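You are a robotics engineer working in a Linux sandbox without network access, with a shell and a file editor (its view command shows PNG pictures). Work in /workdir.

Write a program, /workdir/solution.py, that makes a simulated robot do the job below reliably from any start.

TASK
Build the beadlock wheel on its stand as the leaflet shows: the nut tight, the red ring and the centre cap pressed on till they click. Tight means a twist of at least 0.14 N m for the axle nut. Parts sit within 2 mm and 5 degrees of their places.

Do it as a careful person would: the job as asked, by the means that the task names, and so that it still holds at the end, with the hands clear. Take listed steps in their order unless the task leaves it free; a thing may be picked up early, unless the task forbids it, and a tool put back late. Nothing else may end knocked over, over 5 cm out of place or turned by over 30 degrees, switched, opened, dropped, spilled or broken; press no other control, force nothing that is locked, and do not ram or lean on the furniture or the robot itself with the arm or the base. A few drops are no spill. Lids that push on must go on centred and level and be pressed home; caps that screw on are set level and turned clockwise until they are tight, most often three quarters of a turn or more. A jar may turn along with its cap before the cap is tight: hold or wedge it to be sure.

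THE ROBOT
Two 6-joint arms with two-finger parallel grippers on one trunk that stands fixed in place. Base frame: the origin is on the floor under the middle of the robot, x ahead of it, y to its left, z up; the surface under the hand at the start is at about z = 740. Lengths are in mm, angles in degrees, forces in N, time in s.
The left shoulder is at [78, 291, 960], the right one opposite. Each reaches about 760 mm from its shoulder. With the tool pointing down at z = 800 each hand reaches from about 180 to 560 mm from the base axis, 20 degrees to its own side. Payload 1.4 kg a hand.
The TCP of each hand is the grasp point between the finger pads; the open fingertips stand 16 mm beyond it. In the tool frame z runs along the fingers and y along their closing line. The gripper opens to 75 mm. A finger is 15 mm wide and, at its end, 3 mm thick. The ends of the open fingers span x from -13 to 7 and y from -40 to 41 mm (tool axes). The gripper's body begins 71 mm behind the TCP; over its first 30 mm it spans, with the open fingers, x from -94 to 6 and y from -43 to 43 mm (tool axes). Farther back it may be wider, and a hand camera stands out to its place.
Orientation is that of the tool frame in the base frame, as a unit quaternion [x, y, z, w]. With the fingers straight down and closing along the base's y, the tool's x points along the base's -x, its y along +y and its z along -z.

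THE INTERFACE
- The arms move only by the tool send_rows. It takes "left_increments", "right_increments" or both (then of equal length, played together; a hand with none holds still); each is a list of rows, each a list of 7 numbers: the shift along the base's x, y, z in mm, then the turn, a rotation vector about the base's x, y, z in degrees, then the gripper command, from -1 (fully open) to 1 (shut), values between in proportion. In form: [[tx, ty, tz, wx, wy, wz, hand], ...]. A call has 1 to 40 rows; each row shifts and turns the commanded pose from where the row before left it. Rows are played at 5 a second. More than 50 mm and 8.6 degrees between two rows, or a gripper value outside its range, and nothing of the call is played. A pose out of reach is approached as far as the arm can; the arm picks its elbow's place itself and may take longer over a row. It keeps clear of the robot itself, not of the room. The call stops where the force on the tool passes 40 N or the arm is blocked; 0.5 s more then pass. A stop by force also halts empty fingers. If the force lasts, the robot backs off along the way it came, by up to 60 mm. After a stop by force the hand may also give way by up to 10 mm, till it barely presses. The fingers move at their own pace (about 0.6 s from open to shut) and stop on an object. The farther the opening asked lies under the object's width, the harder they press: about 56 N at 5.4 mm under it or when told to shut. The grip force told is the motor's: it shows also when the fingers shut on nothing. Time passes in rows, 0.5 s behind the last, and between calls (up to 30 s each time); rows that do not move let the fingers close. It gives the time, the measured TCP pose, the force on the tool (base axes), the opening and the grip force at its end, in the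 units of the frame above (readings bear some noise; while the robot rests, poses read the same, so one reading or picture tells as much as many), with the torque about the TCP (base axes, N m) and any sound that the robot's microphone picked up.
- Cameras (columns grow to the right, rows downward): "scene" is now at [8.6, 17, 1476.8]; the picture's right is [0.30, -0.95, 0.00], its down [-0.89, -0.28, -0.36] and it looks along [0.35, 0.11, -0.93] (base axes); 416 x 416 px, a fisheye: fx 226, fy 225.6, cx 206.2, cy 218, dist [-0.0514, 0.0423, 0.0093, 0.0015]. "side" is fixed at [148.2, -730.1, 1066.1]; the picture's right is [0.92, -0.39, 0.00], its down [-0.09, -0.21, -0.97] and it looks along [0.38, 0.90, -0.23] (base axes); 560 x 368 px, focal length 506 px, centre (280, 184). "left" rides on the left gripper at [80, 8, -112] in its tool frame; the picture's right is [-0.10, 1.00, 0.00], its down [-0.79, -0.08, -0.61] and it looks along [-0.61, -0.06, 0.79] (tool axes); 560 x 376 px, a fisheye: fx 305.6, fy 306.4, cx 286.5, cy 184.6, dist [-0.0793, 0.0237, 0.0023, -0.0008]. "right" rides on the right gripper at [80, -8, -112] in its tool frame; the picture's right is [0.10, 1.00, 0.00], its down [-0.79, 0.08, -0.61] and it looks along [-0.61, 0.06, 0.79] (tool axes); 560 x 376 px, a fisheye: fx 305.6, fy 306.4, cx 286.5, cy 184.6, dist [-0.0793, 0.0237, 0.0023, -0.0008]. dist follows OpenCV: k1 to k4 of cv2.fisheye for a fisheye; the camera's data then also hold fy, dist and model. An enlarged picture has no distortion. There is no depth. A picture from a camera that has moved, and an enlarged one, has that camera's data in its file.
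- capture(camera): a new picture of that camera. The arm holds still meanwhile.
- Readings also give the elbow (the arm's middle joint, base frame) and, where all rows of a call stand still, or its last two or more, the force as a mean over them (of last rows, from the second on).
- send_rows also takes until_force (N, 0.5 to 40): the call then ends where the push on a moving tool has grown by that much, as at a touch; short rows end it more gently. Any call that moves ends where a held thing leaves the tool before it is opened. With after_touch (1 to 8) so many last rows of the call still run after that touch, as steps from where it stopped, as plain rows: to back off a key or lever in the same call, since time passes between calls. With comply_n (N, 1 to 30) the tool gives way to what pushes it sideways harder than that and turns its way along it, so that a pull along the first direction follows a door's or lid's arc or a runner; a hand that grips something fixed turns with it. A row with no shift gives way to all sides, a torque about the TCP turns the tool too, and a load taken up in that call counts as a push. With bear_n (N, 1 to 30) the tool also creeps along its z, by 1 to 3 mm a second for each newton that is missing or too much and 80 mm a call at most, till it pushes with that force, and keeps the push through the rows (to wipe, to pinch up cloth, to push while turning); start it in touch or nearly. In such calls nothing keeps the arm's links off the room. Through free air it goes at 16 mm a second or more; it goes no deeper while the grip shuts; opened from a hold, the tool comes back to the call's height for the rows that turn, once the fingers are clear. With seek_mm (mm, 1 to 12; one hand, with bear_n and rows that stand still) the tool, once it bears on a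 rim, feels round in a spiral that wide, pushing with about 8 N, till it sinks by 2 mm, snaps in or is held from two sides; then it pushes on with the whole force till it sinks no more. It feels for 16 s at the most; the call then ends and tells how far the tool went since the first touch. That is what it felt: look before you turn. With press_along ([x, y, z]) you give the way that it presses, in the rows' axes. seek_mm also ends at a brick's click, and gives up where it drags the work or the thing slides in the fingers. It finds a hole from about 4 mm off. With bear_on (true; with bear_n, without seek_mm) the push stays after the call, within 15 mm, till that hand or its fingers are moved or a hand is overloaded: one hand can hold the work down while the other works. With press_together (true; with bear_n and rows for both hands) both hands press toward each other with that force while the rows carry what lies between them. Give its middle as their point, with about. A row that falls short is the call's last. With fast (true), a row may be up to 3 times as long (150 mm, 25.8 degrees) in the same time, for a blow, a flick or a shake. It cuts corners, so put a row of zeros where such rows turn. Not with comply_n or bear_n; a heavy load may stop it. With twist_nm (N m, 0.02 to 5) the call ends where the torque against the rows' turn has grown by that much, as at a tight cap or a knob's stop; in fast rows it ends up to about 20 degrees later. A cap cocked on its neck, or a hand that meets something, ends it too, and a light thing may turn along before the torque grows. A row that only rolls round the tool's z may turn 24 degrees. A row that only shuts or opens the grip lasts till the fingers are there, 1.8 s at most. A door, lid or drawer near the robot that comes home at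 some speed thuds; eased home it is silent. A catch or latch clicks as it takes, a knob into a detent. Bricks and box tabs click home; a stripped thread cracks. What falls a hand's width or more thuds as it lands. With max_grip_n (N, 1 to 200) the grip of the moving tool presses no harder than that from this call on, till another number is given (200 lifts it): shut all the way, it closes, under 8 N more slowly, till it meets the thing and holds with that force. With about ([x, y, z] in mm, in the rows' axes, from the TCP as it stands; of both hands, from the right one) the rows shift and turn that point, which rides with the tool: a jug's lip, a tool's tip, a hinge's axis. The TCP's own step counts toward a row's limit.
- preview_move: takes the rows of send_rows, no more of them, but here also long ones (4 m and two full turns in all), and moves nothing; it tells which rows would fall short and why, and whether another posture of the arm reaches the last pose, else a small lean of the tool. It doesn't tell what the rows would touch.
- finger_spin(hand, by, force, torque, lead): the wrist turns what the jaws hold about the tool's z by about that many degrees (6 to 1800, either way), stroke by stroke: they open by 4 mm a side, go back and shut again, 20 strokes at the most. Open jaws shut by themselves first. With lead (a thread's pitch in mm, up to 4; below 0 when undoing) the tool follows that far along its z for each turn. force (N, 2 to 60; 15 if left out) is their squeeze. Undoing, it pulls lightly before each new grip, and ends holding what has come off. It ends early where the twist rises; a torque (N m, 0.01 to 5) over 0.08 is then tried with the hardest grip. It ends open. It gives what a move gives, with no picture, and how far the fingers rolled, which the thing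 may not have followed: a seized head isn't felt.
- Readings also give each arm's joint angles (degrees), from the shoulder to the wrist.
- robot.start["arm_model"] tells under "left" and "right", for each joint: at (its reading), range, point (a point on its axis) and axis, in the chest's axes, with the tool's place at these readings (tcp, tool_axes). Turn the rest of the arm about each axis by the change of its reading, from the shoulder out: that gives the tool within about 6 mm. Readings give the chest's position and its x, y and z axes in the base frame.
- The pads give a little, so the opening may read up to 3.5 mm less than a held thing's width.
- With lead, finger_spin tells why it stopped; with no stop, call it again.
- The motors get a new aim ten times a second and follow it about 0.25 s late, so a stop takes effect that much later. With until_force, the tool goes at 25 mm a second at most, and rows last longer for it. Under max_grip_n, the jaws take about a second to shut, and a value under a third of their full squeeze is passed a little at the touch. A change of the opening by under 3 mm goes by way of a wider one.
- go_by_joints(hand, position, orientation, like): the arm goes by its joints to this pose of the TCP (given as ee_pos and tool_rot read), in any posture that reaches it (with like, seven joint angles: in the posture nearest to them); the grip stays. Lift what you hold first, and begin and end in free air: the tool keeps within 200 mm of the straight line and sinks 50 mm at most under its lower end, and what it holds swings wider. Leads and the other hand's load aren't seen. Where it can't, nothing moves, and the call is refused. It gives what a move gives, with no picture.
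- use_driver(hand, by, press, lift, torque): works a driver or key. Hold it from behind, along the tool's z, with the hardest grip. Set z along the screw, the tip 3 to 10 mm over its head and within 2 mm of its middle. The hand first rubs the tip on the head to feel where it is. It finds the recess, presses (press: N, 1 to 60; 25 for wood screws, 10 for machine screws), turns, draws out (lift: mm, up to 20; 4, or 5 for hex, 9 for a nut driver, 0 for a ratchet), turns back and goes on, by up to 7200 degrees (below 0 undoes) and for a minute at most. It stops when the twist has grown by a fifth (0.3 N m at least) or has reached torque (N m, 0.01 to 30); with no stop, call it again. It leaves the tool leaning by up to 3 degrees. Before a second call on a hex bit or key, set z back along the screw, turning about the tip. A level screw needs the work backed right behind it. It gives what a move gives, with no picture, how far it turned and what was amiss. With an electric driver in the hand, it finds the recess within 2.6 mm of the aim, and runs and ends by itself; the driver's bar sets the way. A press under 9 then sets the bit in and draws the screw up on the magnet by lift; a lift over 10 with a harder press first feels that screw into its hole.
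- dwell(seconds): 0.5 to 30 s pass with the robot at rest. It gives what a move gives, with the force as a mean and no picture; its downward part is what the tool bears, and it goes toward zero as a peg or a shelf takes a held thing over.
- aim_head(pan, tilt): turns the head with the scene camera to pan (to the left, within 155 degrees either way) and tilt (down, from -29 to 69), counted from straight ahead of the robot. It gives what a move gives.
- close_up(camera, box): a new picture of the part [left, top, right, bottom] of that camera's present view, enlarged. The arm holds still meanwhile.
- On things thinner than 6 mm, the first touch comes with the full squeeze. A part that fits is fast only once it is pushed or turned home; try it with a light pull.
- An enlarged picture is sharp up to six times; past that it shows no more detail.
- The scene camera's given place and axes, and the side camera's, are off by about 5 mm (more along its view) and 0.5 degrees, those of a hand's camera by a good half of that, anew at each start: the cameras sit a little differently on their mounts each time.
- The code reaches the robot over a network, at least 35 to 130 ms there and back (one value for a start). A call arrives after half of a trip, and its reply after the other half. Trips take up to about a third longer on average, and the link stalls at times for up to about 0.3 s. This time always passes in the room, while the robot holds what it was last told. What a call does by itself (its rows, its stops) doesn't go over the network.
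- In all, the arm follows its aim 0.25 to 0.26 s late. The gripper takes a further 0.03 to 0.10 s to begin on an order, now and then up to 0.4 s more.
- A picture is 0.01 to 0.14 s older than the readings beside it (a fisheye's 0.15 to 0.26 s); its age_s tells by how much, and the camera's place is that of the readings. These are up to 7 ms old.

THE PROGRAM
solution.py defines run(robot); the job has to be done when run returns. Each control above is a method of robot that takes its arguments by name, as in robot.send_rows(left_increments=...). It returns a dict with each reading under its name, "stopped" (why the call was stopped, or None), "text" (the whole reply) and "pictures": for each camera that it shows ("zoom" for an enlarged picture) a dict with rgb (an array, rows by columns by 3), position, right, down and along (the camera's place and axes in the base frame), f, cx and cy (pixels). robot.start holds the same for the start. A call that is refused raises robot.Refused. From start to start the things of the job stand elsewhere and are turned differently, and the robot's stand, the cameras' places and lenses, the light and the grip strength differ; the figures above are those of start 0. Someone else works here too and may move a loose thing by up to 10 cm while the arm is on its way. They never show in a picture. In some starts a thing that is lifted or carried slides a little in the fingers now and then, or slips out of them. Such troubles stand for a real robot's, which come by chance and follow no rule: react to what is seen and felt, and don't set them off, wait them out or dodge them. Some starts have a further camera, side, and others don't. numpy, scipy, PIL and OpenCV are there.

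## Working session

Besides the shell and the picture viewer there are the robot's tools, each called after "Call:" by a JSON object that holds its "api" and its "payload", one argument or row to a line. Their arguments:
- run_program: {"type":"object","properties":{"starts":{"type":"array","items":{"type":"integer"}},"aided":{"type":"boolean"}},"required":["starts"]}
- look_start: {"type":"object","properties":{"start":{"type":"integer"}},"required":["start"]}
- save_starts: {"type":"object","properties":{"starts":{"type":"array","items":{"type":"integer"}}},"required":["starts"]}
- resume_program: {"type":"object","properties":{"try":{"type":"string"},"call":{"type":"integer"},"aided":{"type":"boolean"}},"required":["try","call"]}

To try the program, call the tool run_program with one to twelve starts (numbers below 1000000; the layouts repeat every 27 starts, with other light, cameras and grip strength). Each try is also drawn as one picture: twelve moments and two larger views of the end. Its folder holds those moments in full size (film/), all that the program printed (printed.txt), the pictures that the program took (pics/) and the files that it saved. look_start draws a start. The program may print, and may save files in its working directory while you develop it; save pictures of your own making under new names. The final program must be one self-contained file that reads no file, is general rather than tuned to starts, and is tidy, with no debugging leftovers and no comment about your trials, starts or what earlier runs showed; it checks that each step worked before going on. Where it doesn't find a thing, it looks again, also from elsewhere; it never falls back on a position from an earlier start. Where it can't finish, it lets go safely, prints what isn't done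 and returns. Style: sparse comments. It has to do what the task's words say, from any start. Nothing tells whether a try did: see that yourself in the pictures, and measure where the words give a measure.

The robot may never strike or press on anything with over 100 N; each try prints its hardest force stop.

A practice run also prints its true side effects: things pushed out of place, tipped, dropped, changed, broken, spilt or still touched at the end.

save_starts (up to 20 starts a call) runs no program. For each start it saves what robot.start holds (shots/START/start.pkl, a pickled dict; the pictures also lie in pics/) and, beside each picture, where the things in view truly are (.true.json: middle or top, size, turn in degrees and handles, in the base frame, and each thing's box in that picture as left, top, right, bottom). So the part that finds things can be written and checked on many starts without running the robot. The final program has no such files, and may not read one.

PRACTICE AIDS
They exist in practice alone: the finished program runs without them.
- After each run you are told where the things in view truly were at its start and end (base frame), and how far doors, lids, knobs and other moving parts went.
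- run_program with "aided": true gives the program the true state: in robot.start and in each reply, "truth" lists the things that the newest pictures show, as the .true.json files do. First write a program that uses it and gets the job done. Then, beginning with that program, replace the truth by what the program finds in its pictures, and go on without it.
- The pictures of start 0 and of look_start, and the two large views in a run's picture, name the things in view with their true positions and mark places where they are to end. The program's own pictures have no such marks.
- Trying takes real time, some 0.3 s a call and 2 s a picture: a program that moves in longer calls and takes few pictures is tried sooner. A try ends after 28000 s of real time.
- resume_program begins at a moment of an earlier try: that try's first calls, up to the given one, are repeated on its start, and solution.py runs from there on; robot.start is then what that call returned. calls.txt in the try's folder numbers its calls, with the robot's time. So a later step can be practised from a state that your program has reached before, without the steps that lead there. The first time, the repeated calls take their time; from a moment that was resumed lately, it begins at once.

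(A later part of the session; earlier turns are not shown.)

Call:
{"api": "run_program", "payload": {
  "starts": [204,206,203,143,179,212,213,214,215,216,217,218]
}}

```text
start 204: the program ran to its end; ended at 620 s after 454 calls; force stops 0; side effects: none; picture: runs/046_start204/film.png
truly, at the start (base frame, mm): hexagon hub middle [494.0, 189.0, 758.0], turned -135.0 degrees; back rim half middle [352.0, 89.0, 748.0], turned 46.0 degrees; brass weight ring middle [255.0, 59.0, 753.0], turned -13.0 degrees; crawler tyre middle [571.0, 51.0, 762.0], turned -98.0 degrees; front rim half middle [348.0, -203.0, 753.0], turned 1.0 degrees; axle nut middle [293.0, -85.0, 748.0], turned 38.0 degrees; beadlock ring middle [208.0, -98.0, 743.0], turned 150.0 degrees; centre cap middle [460.0, 140.0, 745.0], turned 48.0 degrees; wheel stand middle [410.0, -35.0, 776.0], turned -135.0 degrees; printed bumper middle [131.0, -251.0, 749.0], turned -51.0 degrees; door lever middle [467.0, 483.0, 1021.0], turned to -0.0 degrees (shut 0.0, open 40.0); wheel leaflet middle [588.0, -285.0, 873.0], turned -139.0 degrees
truly, at the end (base frame, mm): hexagon hub middle [410.0, -35.0, 784.0], turned 105.0 degrees; back rim half middle [410.0, -35.0, 765.0], turned -80.0 degrees; brass weight ring middle [410.0, -35.0, 782.0], turned -167.0 degrees; crawler tyre middle [410.0, -35.0, 781.0], turned 124.0 degrees; front rim half middle [410.0, -35.0, 796.0], turned -76.0 degrees; axle nut middle [410.0, -35.0, 810.0], turned -36.0 degrees; beadlock ring middle [410.0, -35.0, 808.0], turned -131.0 degrees; centre cap middle [410.0, -35.0, 819.0], turned 27.0 degrees; printed bumper middle [131.0, -251.0, 749.0], turned -51.0 degrees; door lever middle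 [467.0, 483.0, 1021.0], turned to -0.0 degrees (shut 0.0, open 40.0); brown mailer left lid wing middle [92.0, -490.0, 741.0], turned to 0.0 degrees (shut 90.0, open 0.0); door middle [263.0, 687.0, 999.0], turned to 0.0 degrees (shut 0.0, open 100.0); brown mailer lid middle [22.0, -560.0, 741.0], turned to -0.0 degrees (shut 90.0, open 0.0); brown mailer back wall middle [-33.0, -504.0, 741.0], turned to -0.0 degrees (shut 90.0, open 0.0); brown mailer tuck flap middle [75.0, -613.0, 741.0], turned to -0.0 degrees (shut 90.0, open 0.0); brown mailer middle [-91.0, -447.0, 741.0], turned -135.0 degrees
truly, parts that move: door lever turns from 0 (shut) to 40 (open) degrees: -0 at the start, -0 to -0 on the way, -0 at the end; door turns from 0 (shut) to 100 (open) degrees: 0 at the start, 0 to 0 on the way, 0 at the end; brown mailer lid turns from 90 (shut) to 0 (open) degrees: -0 at the start, -0 to -0 on the way, -0 at the end; brown mailer back wall turns from 90 (shut) to 0 (open) degrees: -0 at the start, -0 to -0 on the way, -0 at the end; brown mailer tuck flap turns from 90 (shut) to 0 (open) degrees: -0 at the start, -0 to -0 on the way, -0 at the end; brown mailer front wall turns from 90 (shut) to 0 (open) degrees: 0 at the start, 0 to 0 on the way, 0 at the end; brown mailer left lid wing turns from 90 (shut) to 0 (open) degrees: 0 at the start, 0 to 0 on the way, 0 at the end
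The wheel is built.

start 206: the program ran to its end; ended at 749 s after 528 calls; force stops 0; side effects: none; picture: runs/046_start206/film.png
truly, at the start (base frame, mm): hexagon hub middle [478.0, 648.0, 758.0], turned 65.0 degrees; back rim half middle [206.0, 579.0, 748.0], turned -2.0 degrees; brass weight ring middle [212.0, 435.0, 753.0], turned -135.0 degrees; crawler tyre middle [404.0, 555.0, 762.0], turned -100.0 degrees; front rim half middle [397.0, 280.0, 753.0], turned 40.0 degrees; axle nut middle [250.0, 279.0, 748.0], turned -142.0 degrees; beadlock ring middle [303.0, 153.0, 743.0], turned 15.0 degrees; centre cap middle [282.0, 225.0, 745.0], turned 132.0 degrees; brown mailer left inner wall middle [302.0, -49.0, 741.0], turned to -0.0 degrees (shut 90.0, open 0.0); printed bumper middle [320.0, 65.0, 749.0], turned -6.0 degrees; brown mailer left wall top middle [302.0, -80.0, 741.0], turned to -0.0 degrees (shut 90.0, open 0.0); brown mailer left outer wall middle [302.0, -113.0, 741.0], turned to -0.0 degrees (shut 90.0, open 0.0); brown mailer left front ear middle [223.0, -123.0, 741.0], turned to -0.0 degrees (shut 90.0, open 0.0); wheel stand middle [365.0, 415.0, 776.0], turned -90.0 degrees; brown mailer left back ear middle [381.0, -123.0, 741.0], turned to 0.0 degrees (shut 90.0, open 0.0); brown mailer middle [302.0, -230.0, 741.0], turned -90.0 degrees
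truly, at the end (base frame, mm): hexagon hub middle [365.0, 415.0, 784.0], turned 7.0 degrees; back rim half middle [365.0, 415.0, 765.0], turned -117.0 degrees; brass weight ring middle [365.0, 415.0, 782.0], turned -173.0 degrees; crawler tyre middle [365.0, 415.0, 781.0], turned 133.0 degrees; front rim half middle [365.0, 415.0, 796.0], turned 6.0 degrees; axle nut middle [365.0, 415.0, 810.0], turned -118.0 degrees; beadlock ring middle [365.0, 415.0, 808.0], turned 66.0 degrees; centre cap middle [365.0, 415.0, 819.0], turned -160.0 degrees; brown mailer right front ear middle [223.0, -337.0, 741.0], turned to -0.0 degrees (shut 90.0, open 0.0); brown mailer right outer wall middle [302.0, -348.0, 741.0], turned to -0.0 degrees (shut 90.0, open 0.0); brown mailer front wall middle [222.0, -230.0, 741.0], turned to 0.0 degrees (shut 90.0, open 0.0); brown mailer right wall top middle [302.0, -380.0, 741.0], turned to -0.0 degrees (shut 90.0, open 0.0); brown mailer middle [302.0, -230.0, 741.0], turned -90.0 degrees; brown mailer right inner wall middle [302.0, -411.0, 741.0], turned to -0.0 degrees (shut 90.0, open 0.0); brown mailer right back ear middle [381.0, -338.0, 741.0], turned to 0.0 degrees (shut 90.0, open 0.0); wheel stand middle [365.0, 415.0, 776.0], turned -90.0 degrees
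truly, parts that move: brown mailer left inner wall turns from 90 (shut) to 0 (open) degrees: -0 at the start, -0 to -0 on the way, -0 at the end; brown mailer left wall top turns from 90 (shut) to 0 (open) degrees: -0 at the start, -0 to -0 on the way, -0 at the end; brown mailer left outer wall turns from 90 (shut) to 0 (open) degrees: -0 at the start, -0 to -0 on the way, -0 at the end; brown mailer left front ear turns from 90 (shut) to 0 (open) degrees: -0 at the start, -0 to -0 on the way, -0 at the end; brown mailer left back ear turns from 90 (shut) to 0 (open) degrees: 0 at the start, 0 to 0 on the way, 0 at the end; brown mailer right front ear turns from 90 (shut) to 0 (open) degrees: -0 at the start, -0 to -0 on the way, -0 at the end; brown mailer right outer wall turns from 90 (shut) to 0 (open) degrees: -0 at the start, -0 to -0 on the way, -0 at the end; brown mailer front wall turns from 90 (shut) to 0 (open) degrees: 0 at the start, 0 to 0 on the way, 0 at the end
The wheel is built.

start 203: the program ran to its end; ended at 668 s after 442 calls; force stops 0; side effects: none; picture: runs/046_start203/film.png
truly, at the start (base frame, mm): hexagon hub middle [494.0, 89.0, 758.0], turned 180.0 degrees; back rim half middle [332.0, -6.0, 748.0], turned -158.0 degrees; brass weight ring middle [423.0, 112.0, 753.0], turned 161.0 degrees; crawler tyre middle [626.0, 52.0, 762.0], turned -157.0 degrees; front rim half middle [432.0, -185.0, 753.0], turned -141.0 degrees; axle nut middle [391.0, 29.0, 748.0], turned -155.0 degrees; beadlock ring middle [310.0, -195.0, 743.0], turned 89.0 degrees; centre cap middle [479.0, 186.0, 745.0], turned 36.0 degrees; door middle [334.0, 687.0, 999.0], turned to 0.0 degrees (shut 0.0, open 100.0);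 printed bumper middle [202.0, -251.0, 749.0], turned -51.0 degrees; door lever middle [538.0, 483.0, 1021.0], turned to -0.0 degrees (shut 0.0, open 40.0); wheel stand middle [481.0, -35.0, 776.0], turned -135.0 degrees; brown mailer left inner wall middle [108.0, -319.0, 741.0], turned to -0.0 degrees (shut 90.0, open 0.0); wheel leaflet middle [677.0, -228.0, 873.0], turned -144.0 degrees; brown mailer left lid wing middle [163.0, -490.0, 741.0], turned to 0.0 degrees (shut 90.0, open 0.0)
truly, at the end (base frame, mm): hexagon hub middle [481.0, -36.0, 784.0], turned -121.0 degrees; back rim half middle [481.0, -36.0, 765.0], turned -66.0 degrees; brass weight ring middle [481.0, -36.0, 782.0], turned -123.0 degrees; crawler tyre middle [481.0, -36.0, 781.0], turned -98.0 degrees; front rim half middle [481.0, -36.0, 796.0], turned -63.0 degrees; axle nut middle [481.0, -35.0, 810.0], turned 124.0 degrees; beadlock ring middle [481.0, -36.0, 808.0], turned 38.0 degrees; centre cap middle [481.0, -35.0, 819.0], turned 14.0 degrees; printed bumper middle [202.0, -251.0, 749.0], turned -51.0 degrees; brown mailer left lid wing middle [163.0, -490.0, 741.0], turned to 0.0 degrees (shut 90.0, open 0.0); brown mailer back wall middle [37.0, -504.0, 741.0], turned to -0.0 degrees (shut 90.0, open 0.0); door lever middle [538.0, 483.0, 1021.0], turned to -0.0 degrees (shut 0.0, open 40.0); brown mailer lid middle [93.0, -560.0, 741.0], turned to -0.0 degrees (shut 90.0, open 0.0); brown mailer middle [-20.0, -447.0, 741.0], turned -135.0 degrees; brown mailer tuck flap middle [146.0, -613.0, 741.0], turned to -0.0 degrees (shut 90.0, open 0.0); door middle [334.0, 687.0, 999.0], turned to 0.0 degrees (shut 0.0, open 100.0)
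truly, parts that move: door turns from 0 (shut) to 100 (open) degrees: 0 at the start, 0 to 0 on the way, 0 at the end; door lever turns from 0 (shut) to 40 (open) degrees: -0 at the start, -0 to -0 on the way, -0 at the end; brown mailer left inner wall turns from 90 (shut) to 0 (open) degrees: -0 at the start, -0 to -0 on the way, -0 at the end; brown mailer left lid wing turns from 90 (shut) to 0 (open) degrees: 0 at the start, 0 to 0 on the way, 0 at the end; brown mailer back wall turns from 90 (shut) to 0 (open) degrees: -0 at the start, -0 to -0 on the way, -0 at the end; brown mailer lid turns from 90 (shut) to 0 (open) degrees: -0 at the start, -0 to -0 on the way, -0 at the end; brown mailer tuck flap turns from 90 (shut) to 0 (open) degrees: -0 at the start, -0 to -0 on the way, -0 at the end
The wheel is built.

start 143: the program ran to its end; ended at 356 s after 297 calls; force stops 0; side effects: none; picture: runs/046_start143/film.png
truly, at the start (base frame, mm): hexagon hub middle [314.0, -200.0, 758.0], turned 93.0 degrees; back rim half middle [566.0, 71.0, 748.0], turned 0.0 degrees; brass weight ring middle [431.0, -27.0, 753.0], turned 107.0 degrees; crawler tyre middle [717.0, -43.0, 762.0], turned -49.0 degrees; front rim half middle [450.0, -158.0, 753.0], turned 134.0 degrees; axle nut middle [677.0, -154.0, 748.0], turned 44.0 degrees; beadlock ring middle [460.0, -293.0, 743.0], turned 138.0 degrees; centre cap middle [340.0, -150.0, 745.0], turned 173.0 degrees; printed bumper middle [272.0, -322.0, 749.0], turned -51.0 degrees; door middle [404.0, 617.0, 999.0], turned to 0.0 degrees (shut 0.0, open 100.0); brown mailer left inner wall middle [179.0, -389.0, 741.0], turned to -0.0 degrees (shut 90.0, open 0.0); door lever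 middle [609.0, 412.0, 1021.0], turned to -0.0 degrees (shut 0.0, open 40.0); brown mailer left wall top middle [157.0, -412.0, 741.0], turned to -0.0 degrees (shut 90.0, open 0.0); brown mailer left outer wall middle [134.0, -435.0, 741.0], turned to -0.0 degrees (shut 90.0, open 0.0); brown mailer left back ear middle [183.0, -498.0, 741.0], turned to 0.0 degrees (shut 90.0, open 0.0); wheel stand middle [552.0, -106.0, 776.0], turned -135.0 degrees
truly, at the end (base frame, mm): hexagon hub middle [552.0, -106.0, 784.0], turned 83.0 degrees; back rim half middle [552.0, -106.0, 765.0], turned -37.0 degrees; brass weight ring middle [552.0, -107.0, 809.0], turned 83.0 degrees; crawler tyre middle [552.0, -106.0, 782.0], turned -85.0 degrees; front rim half middle [450.0, -158.0, 753.0], turned 134.0 degrees; axle nut middle [677.0, -154.0, 748.0], turned 44.0 degrees; beadlock ring middle [460.0, -293.0, 743.0], turned 138.0 degrees; centre cap middle [340.0, -150.0, 745.0], turned 173.0 degrees; printed bumper middle [272.0, -322.0, 749.0], turned -51.0 degrees; brown mailer left inner wall middle [179.0, -389.0, 741.0], turned to -0.0 degrees (shut 90.0, open 0.0); brown mailer left wall top middle [157.0, -412.0, 741.0], turned to -0.0 degrees (shut 90.0, open 0.0); brown mailer left outer wall middle [134.0, -435.0, 741.0], turned to -0.0 degrees (shut 90.0, open 0.0); brown mailer left back ear middle [183.0, -498.0, 741.0], turned to 0.0 degrees (shut 90.0, open 0.0); brown mailer left lid wing middle [233.0, -561.0, 741.0], turned to 0.0 degrees (shut 90.0, open 0.0); brown mailer middle [51.0, -518.0, 741.0], turned -135.0 degrees; brown mailer front wall middle [-6.0, -461.0, 741.0], turned to 0.0 degrees (shut 90.0, open 0.0)
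truly, parts that move: door turns from 0 (shut) to 100 (open) degrees: 0 at the start, 0 to 0 on the way, 0 at the end; brown mailer left inner wall turns from 90 (shut) to 0 (open) degrees: -0 at the start, -0 to -0 on the way, -0 at the end; door lever turns from 0 (shut) to 40 (open) degrees: -0 at the start, -0 to -0 on the way, -0 at the end; brown mailer left wall top turns from 90 (shut) to 0 (open) degrees: -0 at the start, -0 to -0 on the way, -0 at the end; brown mailer left outer wall turns from 90 (shut) to 0 (open) degrees: -0 at the start, -0 to -0 on the way, -0 at the end; brown mailer left back ear turns from 90 (shut) to 0 (open) degrees: 0 at the start, 0 to 0 on the way, 0 at the end; brown mailer left lid wing turns from 90 (shut) to 0 (open) degrees: 0 at the start, 0 to 0 on the way, 0 at the end; brown mailer front wall turns from 90 (shut) to 0 (open) degrees: 0 at the start, 0 to 0 on the way, 0 at the end
Not done: brass ring, front rim half, nut, red ring, cap (the stand is not where it was).

start 179: the program ran to its end; ended at 634 s after 456 calls; force stops 0; side effects: none; picture: runs/046_start179/film.png
truly, at the start (base frame, mm): hexagon hub middle [478.0, 648.0, 758.0], turned 65.0 degrees; back rim half middle [206.0, 579.0, 748.0], turned -2.0 degrees; brass weight ring middle [212.0, 435.0, 753.0], turned -135.0 degrees; crawler tyre middle [404.0, 555.0, 762.0], turned -100.0 degrees; front rim half middle [397.0, 280.0, 753.0], turned 40.0 degrees; axle nut middle [250.0, 279.0, 748.0], turned -142.0 degrees; beadlock ring middle [303.0, 153.0, 743.0], turned 15.0 degrees; centre cap middle [282.0, 225.0, 745.0], turned 132.0 degrees; brown mailer left inner wall middle [302.0, -49.0, 741.0], turned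 to -0.0 degrees (shut 90.0, open 0.0); printed bumper middle [320.0, 65.0, 749.0], turned -6.0 degrees; brown mailer left wall top middle [302.0, -80.0, 741.0], turned to -0.0 degrees (shut 90.0, open 0.0); brown mailer left outer wall middle [302.0, -113.0, 741.0], turned to -0.0 degrees (shut 90.0, open 0.0); brown mailer left front ear middle [223.0, -123.0, 741.0], turned to -0.0 degrees (shut 90.0, open 0.0); wheel stand middle [365.0, 415.0, 776.0], turned -90.0 degrees; brown mailer left back ear middle [381.0, -123.0, 741.0], turned to 0.0 degrees (shut 90.0, open 0.0); brown mailer left lid wing middle [462.0, -132.0, 741.0], turned to 0.0 degrees (shut 90.0, open 0.0)
truly, at the end (base frame, mm): hexagon hub middle [365.0, 415.0, 784.0], turned -111.0 degrees; back rim half middle [365.0, 415.0, 765.0], turned -116.0 degrees; brass weight ring middle [365.0, 414.0, 782.0], turned -171.0 degrees; crawler tyre middle [365.0, 415.0, 781.0], turned 136.0 degrees; front rim half middle [365.0, 415.0, 796.0], turned 68.0 degrees; axle nut middle [365.0, 415.0, 810.0], turned -116.0 degrees; beadlock ring middle [365.0, 415.0, 808.0], turned 65.0 degrees; centre cap middle [365.0, 415.0, 819.0], turned -161.0 degrees; brown mailer right front ear middle [223.0, -337.0, 741.0], turned to -0.0 degrees (shut 90.0, open 0.0); brown mailer front wall middle [222.0, -230.0, 741.0], turned to 0.0 degrees (shut 90.0, open 0.0); brown mailer right outer wall middle [302.0, -348.0, 741.0], turned to -0.0 degrees (shut 90.0, open 0.0); brown mailer right wall top middle [302.0, -380.0, 741.0], turned to -0.0 degrees (shut 90.0, open 0.0); brown mailer middle [302.0, -230.0, 741.0], turned -90.0 degrees; brown mailer right inner wall middle [302.0, -411.0, 741.0], turned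 to -0.0 degrees (shut 90.0, open 0.0); brown mailer right back ear middle [381.0, -338.0, 741.0], turned to 0.0 degrees (shut 90.0, open 0.0); wheel stand middle [365.0, 415.0, 776.0], turned -90.0 degrees
truly, parts that move: brown mailer left inner wall turns from 90 (shut) to 0 (open) degrees: -0 at the start, -0 to -0 on the way, -0 at the end; brown mailer left wall top turns from 90 (shut) to 0 (open) degrees: -0 at the start, -0 to -0 on the way, -0 at the end; brown mailer left outer wall turns from 90 (shut) to 0 (open) degrees: -0 at the start, -0 to -0 on the way, -0 at the end; brown mailer left front ear turns from 90 (shut) to 0 (open) degrees: -0 at the start, -0 to -0 on the way, -0 at the end; brown mailer left back ear turns from 90 (shut) to 0 (open) degrees: 0 at the start, 0 to 0 on the way, 0 at the end; brown mailer left lid wing turns from 90 (shut) to 0 (open) degrees: 0 at the start, 0 to 0 on the way, 0 at the end; brown mailer right front ear turns from 90 (shut) to 0 (open) degrees: -0 at the start, -0 to -0 on the way, -0 at the end; brown mailer front wall turns from 90 (shut) to 0 (open) degrees: 0 at the start, 0 to 0 on the way, 0 at the end
The wheel is built.

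start 212: the program ran to its end; ended at 739 s after 520 calls; force stops 0; side effects: none; picture: runs/046_start212/film.png
truly, at the start (base frame, mm): hexagon hub middle [209.0, 9.0, 758.0], turned -139.0 degrees; back rim half middle [556.0, 168.0, 748.0], turned -150.0 degrees; brass weight ring middle [323.0, 6.0, 753.0], turned -66.0 degrees; crawler tyre middle [664.0, 99.0, 762.0], turned 27.0 degrees; front rim half middle [428.0, 185.0, 753.0], turned -87.0 degrees; axle nut middle [624.0, -30.0, 748.0], turned 155.0 degrees; beadlock ring middle [426.0, -72.0, 743.0], turned -131.0 degrees; centre cap middle [477.0, -148.0, 745.0], turned -77.0 degrees; printed bumper middle [202.0, -180.0, 749.0], turned -51.0 degrees; wheel stand middle [481.0, 35.0, 776.0], turned -135.0 degrees; brown mailer left inner wall middle [108.0, -248.0, 741.0], turned to -0.0 degrees (shut 90.0, open 0.0); brown mailer left lid wing middle [163.0, -420.0, 741.0], turned to 0.0 degrees (shut 90.0, open 0.0)
truly, at the end (base frame, mm): hexagon hub middle [481.0, 35.0, 784.0], turned 106.0 degrees; back rim half middle [481.0, 35.0, 765.0], turned 41.0 degrees; brass weight ring middle [480.0, 35.0, 782.0], turned 143.0 degrees; crawler tyre middle [481.0, 35.0, 781.0], turned 169.0 degrees; front rim half middle [481.0, 35.0, 796.0], turned 104.0 degrees; axle nut middle [481.0, 35.0, 810.0], turned -143.0 degrees; beadlock ring middle [481.0, 35.0, 808.0], turned -124.0 degrees; centre cap middle [481.0, 35.0, 819.0], turned -59.0 degrees; brown mailer left lid wing middle [163.0, -420.0, 741.0], turned to 0.0 degrees (shut 90.0, open 0.0); printed bumper middle [202.0, -180.0, 749.0], turned -51.0 degrees; brown mailer left inner wall middle [108.0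, -248.0, 741.0], turned to -0.0 degrees (shut 90.0, open 0.0); brown mailer lid middle [93.0, -489.0, 741.0], turned to -0.0 degrees (shut 90.0, open 0.0); brown mailer back wall middle [37.0, -433.0, 741.0], turned to -0.0 degrees (shut 90.0, open 0.0); brown mailer tuck flap middle [146.0, -542.0, 741.0], turned to -0.0 degrees (shut 90.0, open 0.0); brown mailer middle [-20.0, -376.0, 741.0], turned -135.0 degrees; mailer leaflet middle [275.0, -671.0, 873.0], turned -135.0 degrees
truly, parts that move: brown mailer left inner wall turns from 90 (shut) to 0 (open) degrees: -0 at the start, -0 to -0 on the way, -0 at the end; brown mailer left lid wing turns from 90 (shut) to 0 (open) degrees: 0 at the start, 0 to 0 on the way, 0 at the end; door lever turns from 0 (shut) to 40 (open) degrees: -0 at the start, -0 to -0 on the way, -0 at the end; door turns from 0 (shut) to 100 (open) degrees: 0 at the start, 0 to 0 on the way, 0 at the end; brown mailer lid turns from 90 (shut) to 0 (open) degrees: -0 at the start, -0 to -0 on the way, -0 at the end; brown mailer tuck flap turns from 90 (shut) to 0 (open) degrees: -0 at the start, -0 to -0 on the way, -0 at the end; brown mailer front wall turns from 90 (shut) to 0 (open) degrees: 0 at the start, 0 to 0 on the way, 0 at the end; brown mailer left back ear turns from 90 (shut) to 0 (open) degrees: 0 at the start, 0 to 0 on the way, 0 at the end
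The wheel is built.

start 213: the program ran to its end; ended at 638 s after 466 calls; force stops 0; side effects: none; picture: runs/046_start213/film.png
truly, at the start (base frame, mm): hexagon hub middle [585.0, 170.0, 758.0], turned 106.0 degrees; back rim half middle [343.0, 198.0, 748.0], turned 14.0 degrees; brass weight ring middle [309.0, 91.0, 753.0], turned 44.0 degrees; crawler tyre middle [540.0, 350.0, 762.0], turned -162.0 degrees; front rim half middle [547.0, 32.0, 753.0], turned 174.0 degrees; axle nut middle [602.0, 240.0, 748.0], turned -42.0 degrees; beadlock ring middle [554.0, -75.0, 743.0], turned 108.0 degrees; centre cap middle [413.0, 15.0, 745.0], turned 166.0 degrees; wheel stand middle [465.0, 165.0, 776.0], turned -90.0 degrees; printed bumper middle [420.0, -185.0, 749.0], turned -6.0 degrees; brown mailer left inner wall middle [402.0, -299.0, 741.0], turned to -0.0 degrees (shut 90.0, open 0.0); brown mailer left wall top middle [402.0, -330.0, 741.0], turned to -0.0 degrees (shut 90.0, open 0.0); brown mailer left front ear middle [323.0, -373.0, 741.0], turned to -0.0 degrees (shut 90.0, open 0.0); brown mailer left outer wall middle [402.0, -363.0, 741.0], turned to -0.0 degrees (shut 90.0, open 0.0); brown mailer left back ear middle [481.0, -373.0, 741.0], turned to 0.0 degrees (shut 90.0, open 0.0); brown mailer left lid wing middle [562.0, -382.0, 741.0], turned to 0.0 degrees (shut 90.0, open 0.0)
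truly, at the end (base frame, mm): hexagon hub middle [465.0, 165.0, 784.0], turned 170.0 degrees; back rim half middle [465.0, 165.0, 765.0], turned 45.0 degrees; brass weight ring middle [465.0, 165.0, 782.0], turned 141.0 degrees; crawler tyre middle [465.0, 165.0, 781.0], turned -101.0 degrees; front rim half middle [465.0, 165.0, 796.0], turned -134.0 degrees; axle nut middle [465.0, 165.0, 810.0], turned -102.0 degrees; beadlock ring middle [465.0, 165.0, 808.0], turned 165.0 degrees; centre cap middle [465.0, 165.0, 819.0], turned -172.0 degrees; door lever middle [139.0, 572.0, 1021.0], turned to -0.0 degrees (shut 0.0, open 40.0); brown mailer left front ear middle [323.0, -373.0, 741.0], turned to -0.0 degrees (shut 90.0, open 0.0); brown mailer front wall middle [322.0, -480.0, 741.0], turned to 0.0 degrees (shut 90.0, open 0.0); brown mailer left wall top middle [402.0, -330.0, 741.0], turned to -0.0 degrees (shut 90.0, open 0.0); brown mailer left outer wall middle [402.0, -363.0, 741.0], turned to -0.0 degrees (shut 90.0, open 0.0); brown mailer left inner wall middle [402.0, -299.0, 741.0], turned to -0.0 degrees (shut 90.0, open 0.0); brown mailer middle [402.0, -480.0, 741.0], turned -90.0 degrees; printed bumper middle [420.0, -185.0, 749.0], turned -6.0 degrees
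truly, parts that move: brown mailer left inner wall turns from 90 (shut) to 0 (open) degrees: -0 at the start, -0 to -0 on the way, -0 at the end; brown mailer left wall top turns from 90 (shut) to 0 (open) degrees: -0 at the start, -0 to -0 on the way, -0 at the end; brown mailer left front ear turns from 90 (shut) to 0 (open) degrees: -0 at the start, -0 to -0 on the way, -0 at the end; brown mailer left outer wall turns from 90 (shut) to 0 (open) degrees: -0 at the start, -0 to -0 on the way, -0 at the end; brown mailer left back ear turns from 90 (shut) to 0 (open) degrees: 0 at the start, 0 to 0 on the way, 0 at the end; brown mailer left lid wing turns from 90 (shut) to 0 (open) degrees: 0 at the start, 0 to 0 on the way, 0 at the end; door lever turns from 0 (shut) to 40 (open) degrees: -0 at the start, -0 to -0 on the way, -0 at the end; brown mailer front wall turns from 90 (shut) to 0 (open) degrees: 0 at the start, 0 to 0 on the way, 0 at the end
The wheel is built.

start 214: the program ran to its end; ended at 738 s after 523 calls; force stops 0; side effects: none; picture: runs/046_start214/film.png
truly, at the start (base frame, mm): hexagon hub middle [578.0, 132.0, 758.0], turned -65.0 degrees; back rim half middle [557.0, -120.0, 748.0], turned 170.0 degrees; brass weight ring middle [250.0, -196.0, 753.0], turned 32.0 degrees; crawler tyre middle [526.0, 49.0, 762.0], turned 55.0 degrees; front rim half middle [396.0, -267.0, 753.0], turned 60.0 degrees; axle nut middle [615.0, -29.0, 748.0], turned -31.0 degrees; beadlock ring middle [297.0, -20.0, 743.0], turned 51.0 degrees; centre cap middle [329.0, -100.0, 745.0], turned -46.0 degrees; printed bumper middle [166.0, -286.0, 749.0], turned -51.0 degrees; wheel stand middle [445.0, -71.0, 776.0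], turned -135.0 degrees; wheel leaflet middle [620.0, -296.0, 873.0], turned -136.0 degrees; brown mailer left inner wall middle [73.0, -354.0, 741.0], turned to -0.0 degrees (shut 90.0, open 0.0); brown mailer left wall top middle [51.0, -376.0, 741.0], turned to -0.0 degrees (shut 90.0, open 0.0); brown mailer left outer wall middle [28.0, -399.0, 741.0], turned to -0.0 degrees (shut 90.0, open 0.0); brown mailer left lid wing middle [127.0, -526.0, 741.0], turned to 0.0 degrees (shut 90.0, open 0.0); brown mailer left front ear middle [-35.0, -350.0, 741.0], turned to -0.0 degrees (shut 90.0, open 0.0)
truly, at the end (base frame, mm): hexagon hub middle [445.0, -71.0, 784.0], turned 45.0 degrees; back rim half middle [445.0, -71.0, 765.0], turned -80.0 degrees; brass weight ring middle [445.0, -71.0, 782.0], turned 33.0 degrees; crawler tyre middle [445.0, -71.0, 781.0], turned 128.0 degrees; front rim half middle [445.0, -71.0, 796.0], turned 163.0 degrees; axle nut middle [445.0, -71.0, 810.0], turned -123.0 degrees; beadlock ring middle [445.0, -71.0, 808.0], turned 18.0 degrees; centre cap middle [445.0, -71.0, 819.0], turned -52.0 degrees; printed bumper middle [166.0, -286.0, 749.0], turned -51.0 degrees; brown mailer left inner wall middle [73.0, -354.0, 741.0], turned to -0.0 degrees (shut 90.0, open 0.0); brown mailer left wall top middle [51.0, -376.0, 741.0], turned to -0.0 degrees (shut 90.0, open 0.0); door lever middle [502.0, 448.0, 1021.0], turned to -0.0 degrees (shut 0.0, open 40.0); brown mailer left back ear middle [77.0, -462.0, 741.0], turned to 0.0 degrees (shut 90.0, open 0.0); brown mailer left outer wall middle [28.0, -399.0, 741.0], turned to -0.0 degrees (shut 90.0, open 0.0); door middle [298.0, 652.0, 999.0], turned to 0.0 degrees (shut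 0.0, open 100.0); brown mailer left lid wing middle [127.0, -526.0, 741.0], turned to 0.0 degrees (shut 90.0, open 0.0)
truly, parts that move: brown mailer left inner wall turns from 90 (shut) to 0 (open) degrees: -0 at the start, -0 to -0 on the way, -0 at the end; brown mailer left wall top turns from 90 (shut) to 0 (open) degrees: -0 at the start, -0 to -0 on the way, -0 at the end; brown mailer left outer wall turns from 90 (shut) to 0 (open) degrees: -0 at the start, -0 to -0 on the way, -0 at the end; brown mailer left lid wing turns from 90 (shut) to 0 (open) degrees: 0 at the start, 0 to 0 on the way, 0 at the end; brown mailer left front ear turns from 90 (shut) to 0 (open) degrees: -0 at the start, -0 to -0 on the way, -0 at the end; door lever turns from 0 (shut) to 40 (open) degrees: -0 at the start, -0 to -0 on the way, -0 at the end; door turns from 0 (shut) to 100 (open) degrees: 0 at the start, 0 to 0 on the way, 0 at the end; brown mailer back wall turns from 90 (shut) to 0 (open) degrees: -0 at the start, -0 to -0 on the way, -0 at the end
The wheel is built.

start 215: the program ran to its end; ended at 691 s after 491 calls; force stops 0; side effects: none; picture: runs/046_start215/film.png
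truly, at the start (base frame, mm): hexagon hub middle [520.0, -104.0, 758.0], turned 35.0 degrees; back rim half middle [616.0, -12.0, 748.0], turned -105.0 degrees; brass weight ring middle [399.0, 141.0, 753.0], turned 67.0 degrees; crawler tyre middle [579.0, 164.0, 762.0], turned 146.0 degrees; front rim half middle [408.0, -119.0, 753.0], turned -115.0 degrees; axle nut middle [359.0, 67.0, 748.0], turned -94.0 degrees; beadlock ring middle [339.0, -38.0, 743.0], turned 87.0 degrees; centre cap middle [255.0, -149.0, 745.0], turned 113.0 degrees; printed bumper middle [202.0, -180.0, 749.0], turned -51.0 degrees; wheel stand middle [481.0, 35.0, 776.0], turned -135.0 degrees; brown mailer left inner wall middle [108.0, -248.0, 741.0], turned to -0.0 degrees (shut 90.0, open 0.0); brown mailer left lid wing middle [163.0, -420.0, 741.0], turned to 0.0 degrees (shut 90.0, open 0.0); wheel leaflet middle [702.0, -186.0, 873.0], turned -125.0 degrees
truly, at the end (base frame, mm): hexagon hub middle [481.0, 35.0, 784.0], turned 180.0 degrees; back rim half middle [481.0, 35.0, 765.0], turned 115.0 degrees; brass weight ring middle [481.0, 35.0, 782.0], turned -164.0 degrees; crawler tyre middle [481.0, 35.0, 781.0], turned -120.0 degrees; front rim half middle [481.0, 36.0, 796.0], turned 59.0 degrees; axle nut middle [481.0, 35.0, 810.0], turned -152.0 degrees; beadlock ring middle [481.0, 36.0, 808.0], turned 105.0 degrees; centre cap middle [481.0, 35.0, 819.0], turned -169.0 degrees; brown mailer left lid wing middle [163.0, -420.0, 741.0], turned to 0.0 degrees (shut 90.0, open 0.0); printed bumper middle [202.0, -180.0, 749.0], turned -51.0 degrees; brown mailer left inner wall middle [108.0, -248.0, 741.0], turned to -0.0 degrees (shut 90.0, open 0.0); brown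 mailer lid middle [93.0, -489.0, 741.0], turned to -0.0 degrees (shut 90.0, open 0.0); brown mailer back wall middle [37.0, -433.0, 741.0], turned to -0.0 degrees (shut 90.0, open 0.0); brown mailer tuck flap middle [146.0, -542.0, 741.0], turned to -0.0 degrees (shut 90.0, open 0.0); brown mailer middle [-20.0, -376.0, 741.0], turned -135.0 degrees; mailer leaflet middle [275.0, -671.0, 873.0], turned -135.0 degrees
truly, parts that move: brown mailer left inner wall turns from 90 (shut) to 0 (open) degrees: -0 at the start, -0 to -0 on the way, -0 at the end; brown mailer left lid wing turns from 90 (shut) to 0 (open) degrees: 0 at the start, 0 to 0 on the way, 0 at the end; door lever turns from 0 (shut) to 40 (open) degrees: -0 at the start, -0 to -0 on the way, -0 at the end; door turns from 0 (shut) to 100 (open) degrees: 0 at the start, 0 to 0 on the way, 0 at the end; brown mailer lid turns from 90 (shut) to 0 (open) degrees: -0 at the start, -0 to -0 on the way, -0 at the end; brown mailer tuck flap turns from 90 (shut) to 0 (open) degrees: -0 at the start, -0 to -0 on the way, -0 at the end; brown mailer front wall turns from 90 (shut) to 0 (open) degrees: 0 at the start, 0 to 0 on the way, 0 at the end; brown mailer left back ear turns from 90 (shut) to 0 (open) degrees: 0 at the start, 0 to 0 on the way, 0 at the end
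The wheel is built.

start 216: the program ran to its end; ended at 794 s after 561 calls; force stops 0; side effects: none; picture: runs/046_start216/film.png
truly, at the start (base frame, mm): hexagon hub middle [577.0, 215.0, 758.0], turned 100.0 degrees; back rim half middle [510.0, 150.0, 748.0], turned -101.0 degrees; brass weight ring middle [410.0, 81.0, 753.0], turned 33.0 degrees; crawler tyre middle [723.0, 42.0, 762.0], turned -104.0 degrees; front rim half middle [501.0, -196.0, 753.0], turned -152.0 degrees; axle nut middle [395.0, -25.0, 748.0], turned 106.0 degrees; beadlock ring middle [260.0, -74.0, 743.0], turned -88.0 degrees; centre cap middle [365.0, -95.0, 745.0], turned 129.0 degrees; printed bumper middle [237.0, -216.0, 749.0], turned -51.0 degrees; brown mailer left inner wall middle [144.0, -283.0, 741.0], turned to -0.0 degrees (shut 90.0, open 0.0); wheel stand middle [516.0, 0.0, 776.0], turned -135.0 degrees; brown mailer left wall top middle [122.0, -306.0, 741.0], turned to -0.0 degrees (shut 90.0, open 0.0); brown mailer left back ear middle [147.0, -392.0, 741.0], turned to 0.0 degrees (shut 90.0, open 0.0); brown mailer left outer wall middle [99.0, -328.0, 741.0], turned to -0.0 degrees (shut 90.0, open 0.0); wheel leaflet middle [684.0, -274.0, 873.0], turned -134.0 degrees; brown mailer left lid wing middle [198.0, -455.0, 741.0], turned to 0.0 degrees (shut 90.0, open 0.0)
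truly, at the end (base frame, mm): hexagon hub middle [516.0, 0.0, 784.0], turned 80.0 degrees; back rim half middle [516.0, 0.0, 765.0], turned -104.0 degrees; brass weight ring middle [516.0, 0.0, 782.0], turned 17.0 degrees; crawler tyre middle [516.0, 0.0, 781.0], turned -161.0 degrees; front rim half middle [516.0, 0.0, 796.0], turned -160.0 degrees; axle nut middle [516.0, 0.0, 810.0], turned 35.0 degrees; beadlock ring middle [516.0, 0.0, 808.0], turned -29.0 degrees; centre cap middle [516.0, 0.0, 819.0], turned 147.0 degrees; brown mailer left inner wall middle [144.0, -283.0, 741.0], turned to -0.0 degrees (shut 90.0, open 0.0); printed bumper middle [237.0, -216.0, 749.0], turned -51.0 degrees; brown mailer left back ear middle [147.0, -392.0, 741.0], turned to 0.0 degrees (shut 90.0, open 0.0); brown mailer left lid wing middle [198.0, -455.0, 741.0], turned to 0.0 degrees (shut 90.0, open 0.0); brown mailer back wall middle [73.0, -469.0, 741.0], turned to -0.0 degrees (shut 90.0, open 0.0); brown mailer lid middle [128.0, -524.0, 741.0], turned to -0.0 degrees (shut 90.0, open 0.0); brown mailer middle [16.0, -412.0, 741.0], turned -135.0 degrees; brown mailer tuck flap middle [181.0, -577.0, 741.0], turned to -0.0 degrees (shut 90.0, open 0.0)
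truly, parts that move: brown mailer left inner wall turns from 90 (shut) to 0 (open) degrees: -0 at the start, -0 to -0 on the way, -0 at the end; brown mailer left wall top turns from 90 (shut) to 0 (open) degrees: -0 at the start, -0 to -0 on the way, -0 at the end; brown mailer left back ear turns from 90 (shut) to 0 (open) degrees: 0 at the start, 0 to 0 on the way, 0 at the end; brown mailer left outer wall turns from 90 (shut) to 0 (open) degrees: -0 at the start, -0 to -0 on the way, -0 at the end; brown mailer left lid wing turns from 90 (shut) to 0 (open) degrees: 0 at the start, 0 to 0 on the way, 0 at the end; brown mailer back wall turns from 90 (shut) to 0 (open) degrees: -0 at the start, -0 to -0 on the way, -0 at the end; brown mailer lid turns from 90 (shut) to 0 (open) degrees: -0 at the start, -0 to -0 on the way, -0 at the end; door lever turns from 0 (shut) to 40 (open) degrees: -0 at the start, -0 to -0 on the way, -0 at the end
The wheel is built.

start 217: the program ran to its end; ended at 612 s after 430 calls; force stops 0; side effects: none; picture: runs/046_start217/film.png
truly, at the start (base frame, mm): hexagon hub middle [377.0, 61.0, 758.0], turned 158.0 degrees; back rim half middle [472.0, 163.0, 748.0], turned 15.0 degrees; brass weight ring middle [236.0, 9.0, 753.0], turned -152.0 degrees; crawler tyre middle [591.0, 41.0, 762.0], turned 92.0 degrees; front rim half middle [301.0, -135.0, 753.0], turned 154.0 degrees; axle nut middle [494.0, -115.0, 748.0], turned -76.0 degrees; beadlock ring middle [356.0, -229.0, 743.0], turned -13.0 degrees; centre cap middle [255.0, -78.0, 745.0], turned 25.0 degrees; door lever middle [467.0, 483.0, 1021.0], turned to -0.0 degrees (shut 0.0, open 40.0); printed bumper middle [131.0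, -251.0, 749.0], turned -51.0 degrees; door middle [263.0, 687.0, 999.0], turned to 0.0 degrees (shut 0.0, open 100.0); wheel leaflet middle [566.0, -316.0, 873.0], turned -128.0 degrees; wheel stand middle [410.0, -35.0, 776.0], turned -135.0 degrees
truly, at the end (base frame, mm): hexagon hub middle [410.0, -35.0, 784.0], turned 9.0 degrees; back rim half middle [410.0, -35.0, 765.0], turned -116.0 degrees; brass weight ring middle [410.0, -36.0, 782.0], turned -22.0 degrees; crawler tyre middle [410.0, -35.0, 781.0], turned -96.0 degrees; front rim half middle [410.0, -35.0, 796.0], turned 7.0 degrees; axle nut middle [410.0, -35.0, 810.0], turned -124.0 degrees; beadlock ring middle [410.0, -35.0, 808.0], turned 11.0 degrees; centre cap middle [410.0, -35.0, 819.0], turned -17.0 degrees; printed bumper middle [131.0, -251.0, 749.0], turned -51.0 degrees; door lever middle [467.0, 483.0, 1021.0], turned to -0.0 degrees (shut 0.0, open 40.0); brown mailer left lid wing middle [92.0, -490.0, 741.0], turned to 0.0 degrees (shut 90.0, open 0.0); door middle [263.0, 687.0, 999.0], turned to 0.0 degrees (shut 0.0, open 100.0); wheel leaflet middle [566.0, -316.0, 873.0], turned -128.0 degrees; brown mailer lid middle [22.0, -560.0, 741.0], turned to -0.0 degrees (shut 90.0, open 0.0); brown mailer back wall middle [-33.0, -504.0, 741.0], turned to -0.0 degrees (shut 90.0, open 0.0); brown mailer tuck flap middle [75.0, -613.0, 741.0], turned to -0.0 degrees (shut 90.0, open 0.0)
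truly, parts that move: door lever turns from 0 (shut) to 40 (open) degrees: -0 at the start, -0 to -0 on the way, -0 at the end; door turns from 0 (shut) to 100 (open) degrees: 0 at the start, 0 to 0 on the way, 0 at the end; brown mailer lid turns from 90 (shut) to 0 (open) degrees: -0 at the start, -0 to -0 on the way, -0 at the end; brown mailer back wall turns from 90 (shut) to 0 (open) degrees: -0 at the start, -0 to -0 on the way, -0 at the end; brown mailer tuck flap turns from 90 (shut) to 0 (open) degrees: -0 at the start, -0 to -0 on the way, -0 at the end; brown mailer left inner wall turns from 90 (shut) to 0 (open) degrees: -0 at the start, -0 to -0 on the way, -0 at the end; brown mailer left lid wing turns from 90 (shut) to 0 (open) degrees: 0 at the start, 0 to 0 on the way, 0 at the end
The wheel is built.

start 218: the program ran to its end; ended at 661 s after 483 calls; force stops 0; side effects: none; picture: runs/046_start218/film.png
truly, at the start (base frame, mm): hexagon hub middle [350.0, 168.0, 758.0], turned -35.0 degrees; back rim half middle [320.0, 329.0, 748.0], turned 13.0 degrees; brass weight ring middle [381.0, -103.0, 753.0], turned 50.0 degrees; crawler tyre middle [472.0, 311.0, 762.0], turned -101.0 degrees; front rim half middle [467.0, 32.0, 753.0], turned -161.0 degrees; axle nut middle [365.0, 72.0, 748.0], turned -16.0 degrees; beadlock ring middle [583.0, 102.0, 743.0], turned -93.0 degrees; centre cap middle [312.0, 68.0, 745.0], turned -90.0 degrees; printed bumper middle [420.0, -185.0, 749.0], turned -6.0 degrees; wheel stand middle [465.0, 165.0, 776.0], turned -90.0 degrees; brown mailer left inner wall middle [402.0, -299.0, 741.0], turned to -0.0 degrees (shut 90.0, open 0.0); brown mailer left wall top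 middle [402.0, -330.0, 741.0], turned to -0.0 degrees (shut 90.0, open 0.0); brown mailer left front ear middle [323.0, -373.0, 741.0], turned to -0.0 degrees (shut 90.0, open 0.0); brown mailer left outer wall middle [402.0, -363.0, 741.0], turned to -0.0 degrees (shut 90.0, open 0.0); door lever middle [139.0, 572.0, 1021.0], turned to -0.0 degrees (shut 0.0, open 40.0); brown mailer left back ear middle [481.0, -373.0, 741.0], turned to 0.0 degrees (shut 90.0, open 0.0)
truly, at the end (base frame, mm): hexagon hub middle [465.0, 165.0, 784.0], turned -107.0 degrees; back rim half middle [465.0, 165.0, 765.0], turned -111.0 degrees; brass weight ring middle [465.0, 165.0, 782.0], turned -11.0 degrees; crawler tyre middle [465.0, 165.0, 781.0], turned 142.0 degrees; front rim half middle [465.0, 165.0, 796.0], turned 132.0 degrees; axle nut middle [465.0, 165.0, 810.0], turned -56.0 degrees; beadlock ring middle [465.0, 165.0, 808.0], turned -137.0 degrees; centre cap middle [465.0, 165.0, 819.0], turned -67.0 degrees; door lever middle [139.0, 572.0, 1021.0], turned to -0.0 degrees (shut 0.0, open 40.0); brown mailer left front ear middle [323.0, -373.0, 741.0], turned to -0.0 degrees (shut 90.0, open 0.0); brown mailer left wall top middle [402.0, -330.0, 741.0], turned to -0.0 degrees (shut 90.0, open 0.0); brown mailer left inner wall middle [402.0, -299.0, 741.0], turned to -0.0 degrees (shut 90.0, open 0.0); brown mailer front wall middle [322.0, -480.0, 741.0], turned to 0.0 degrees (shut 90.0, open 0.0); brown mailer left outer wall middle [402.0, -363.0, 741.0], turned to -0.0 degrees (shut 90.0, open 0.0); printed bumper middle [420.0, -185.0, 749.0], turned -6.0 degrees; brown mailer middle [402.0, -480.0, 741.0], turned -90.0 degrees
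truly, parts that move: brown mailer left inner wall turns from 90 (shut) to 0 (open) degrees: -0 at the start, -0 to -0 on the way, -0 at the end; brown mailer left wall top turns from 90 (shut) to 0 (open) degrees: -0 at the start, -0 to -0 on the way, -0 at the end; brown mailer left front ear turns from 90 (shut) to 0 (open) degrees: -0 at the start, -0 to -0 on the way, -0 at the end; brown mailer left outer wall turns from 90 (shut) to 0 (open) degrees: -0 at the start, -0 to -0 on the way, -0 at the end; door lever turns from 0 (shut) to 40 (open) degrees: -0 at the start, -0 to -0 on the way, -0 at the end; brown mailer left back ear turns from 90 (shut) to 0 (open) degrees: 0 at the start, 0 to 0 on the way, 0 at the end; door turns from 0 (shut) to 100 (open) degrees: 0 at the start, 0 to 0 on the way, 0 at the end; brown mailer front wall turns from 90 (shut) to 0 (open) degrees: 0 at the start, 0 to 0 on the way, 0 at the end
The wheel is built.
```

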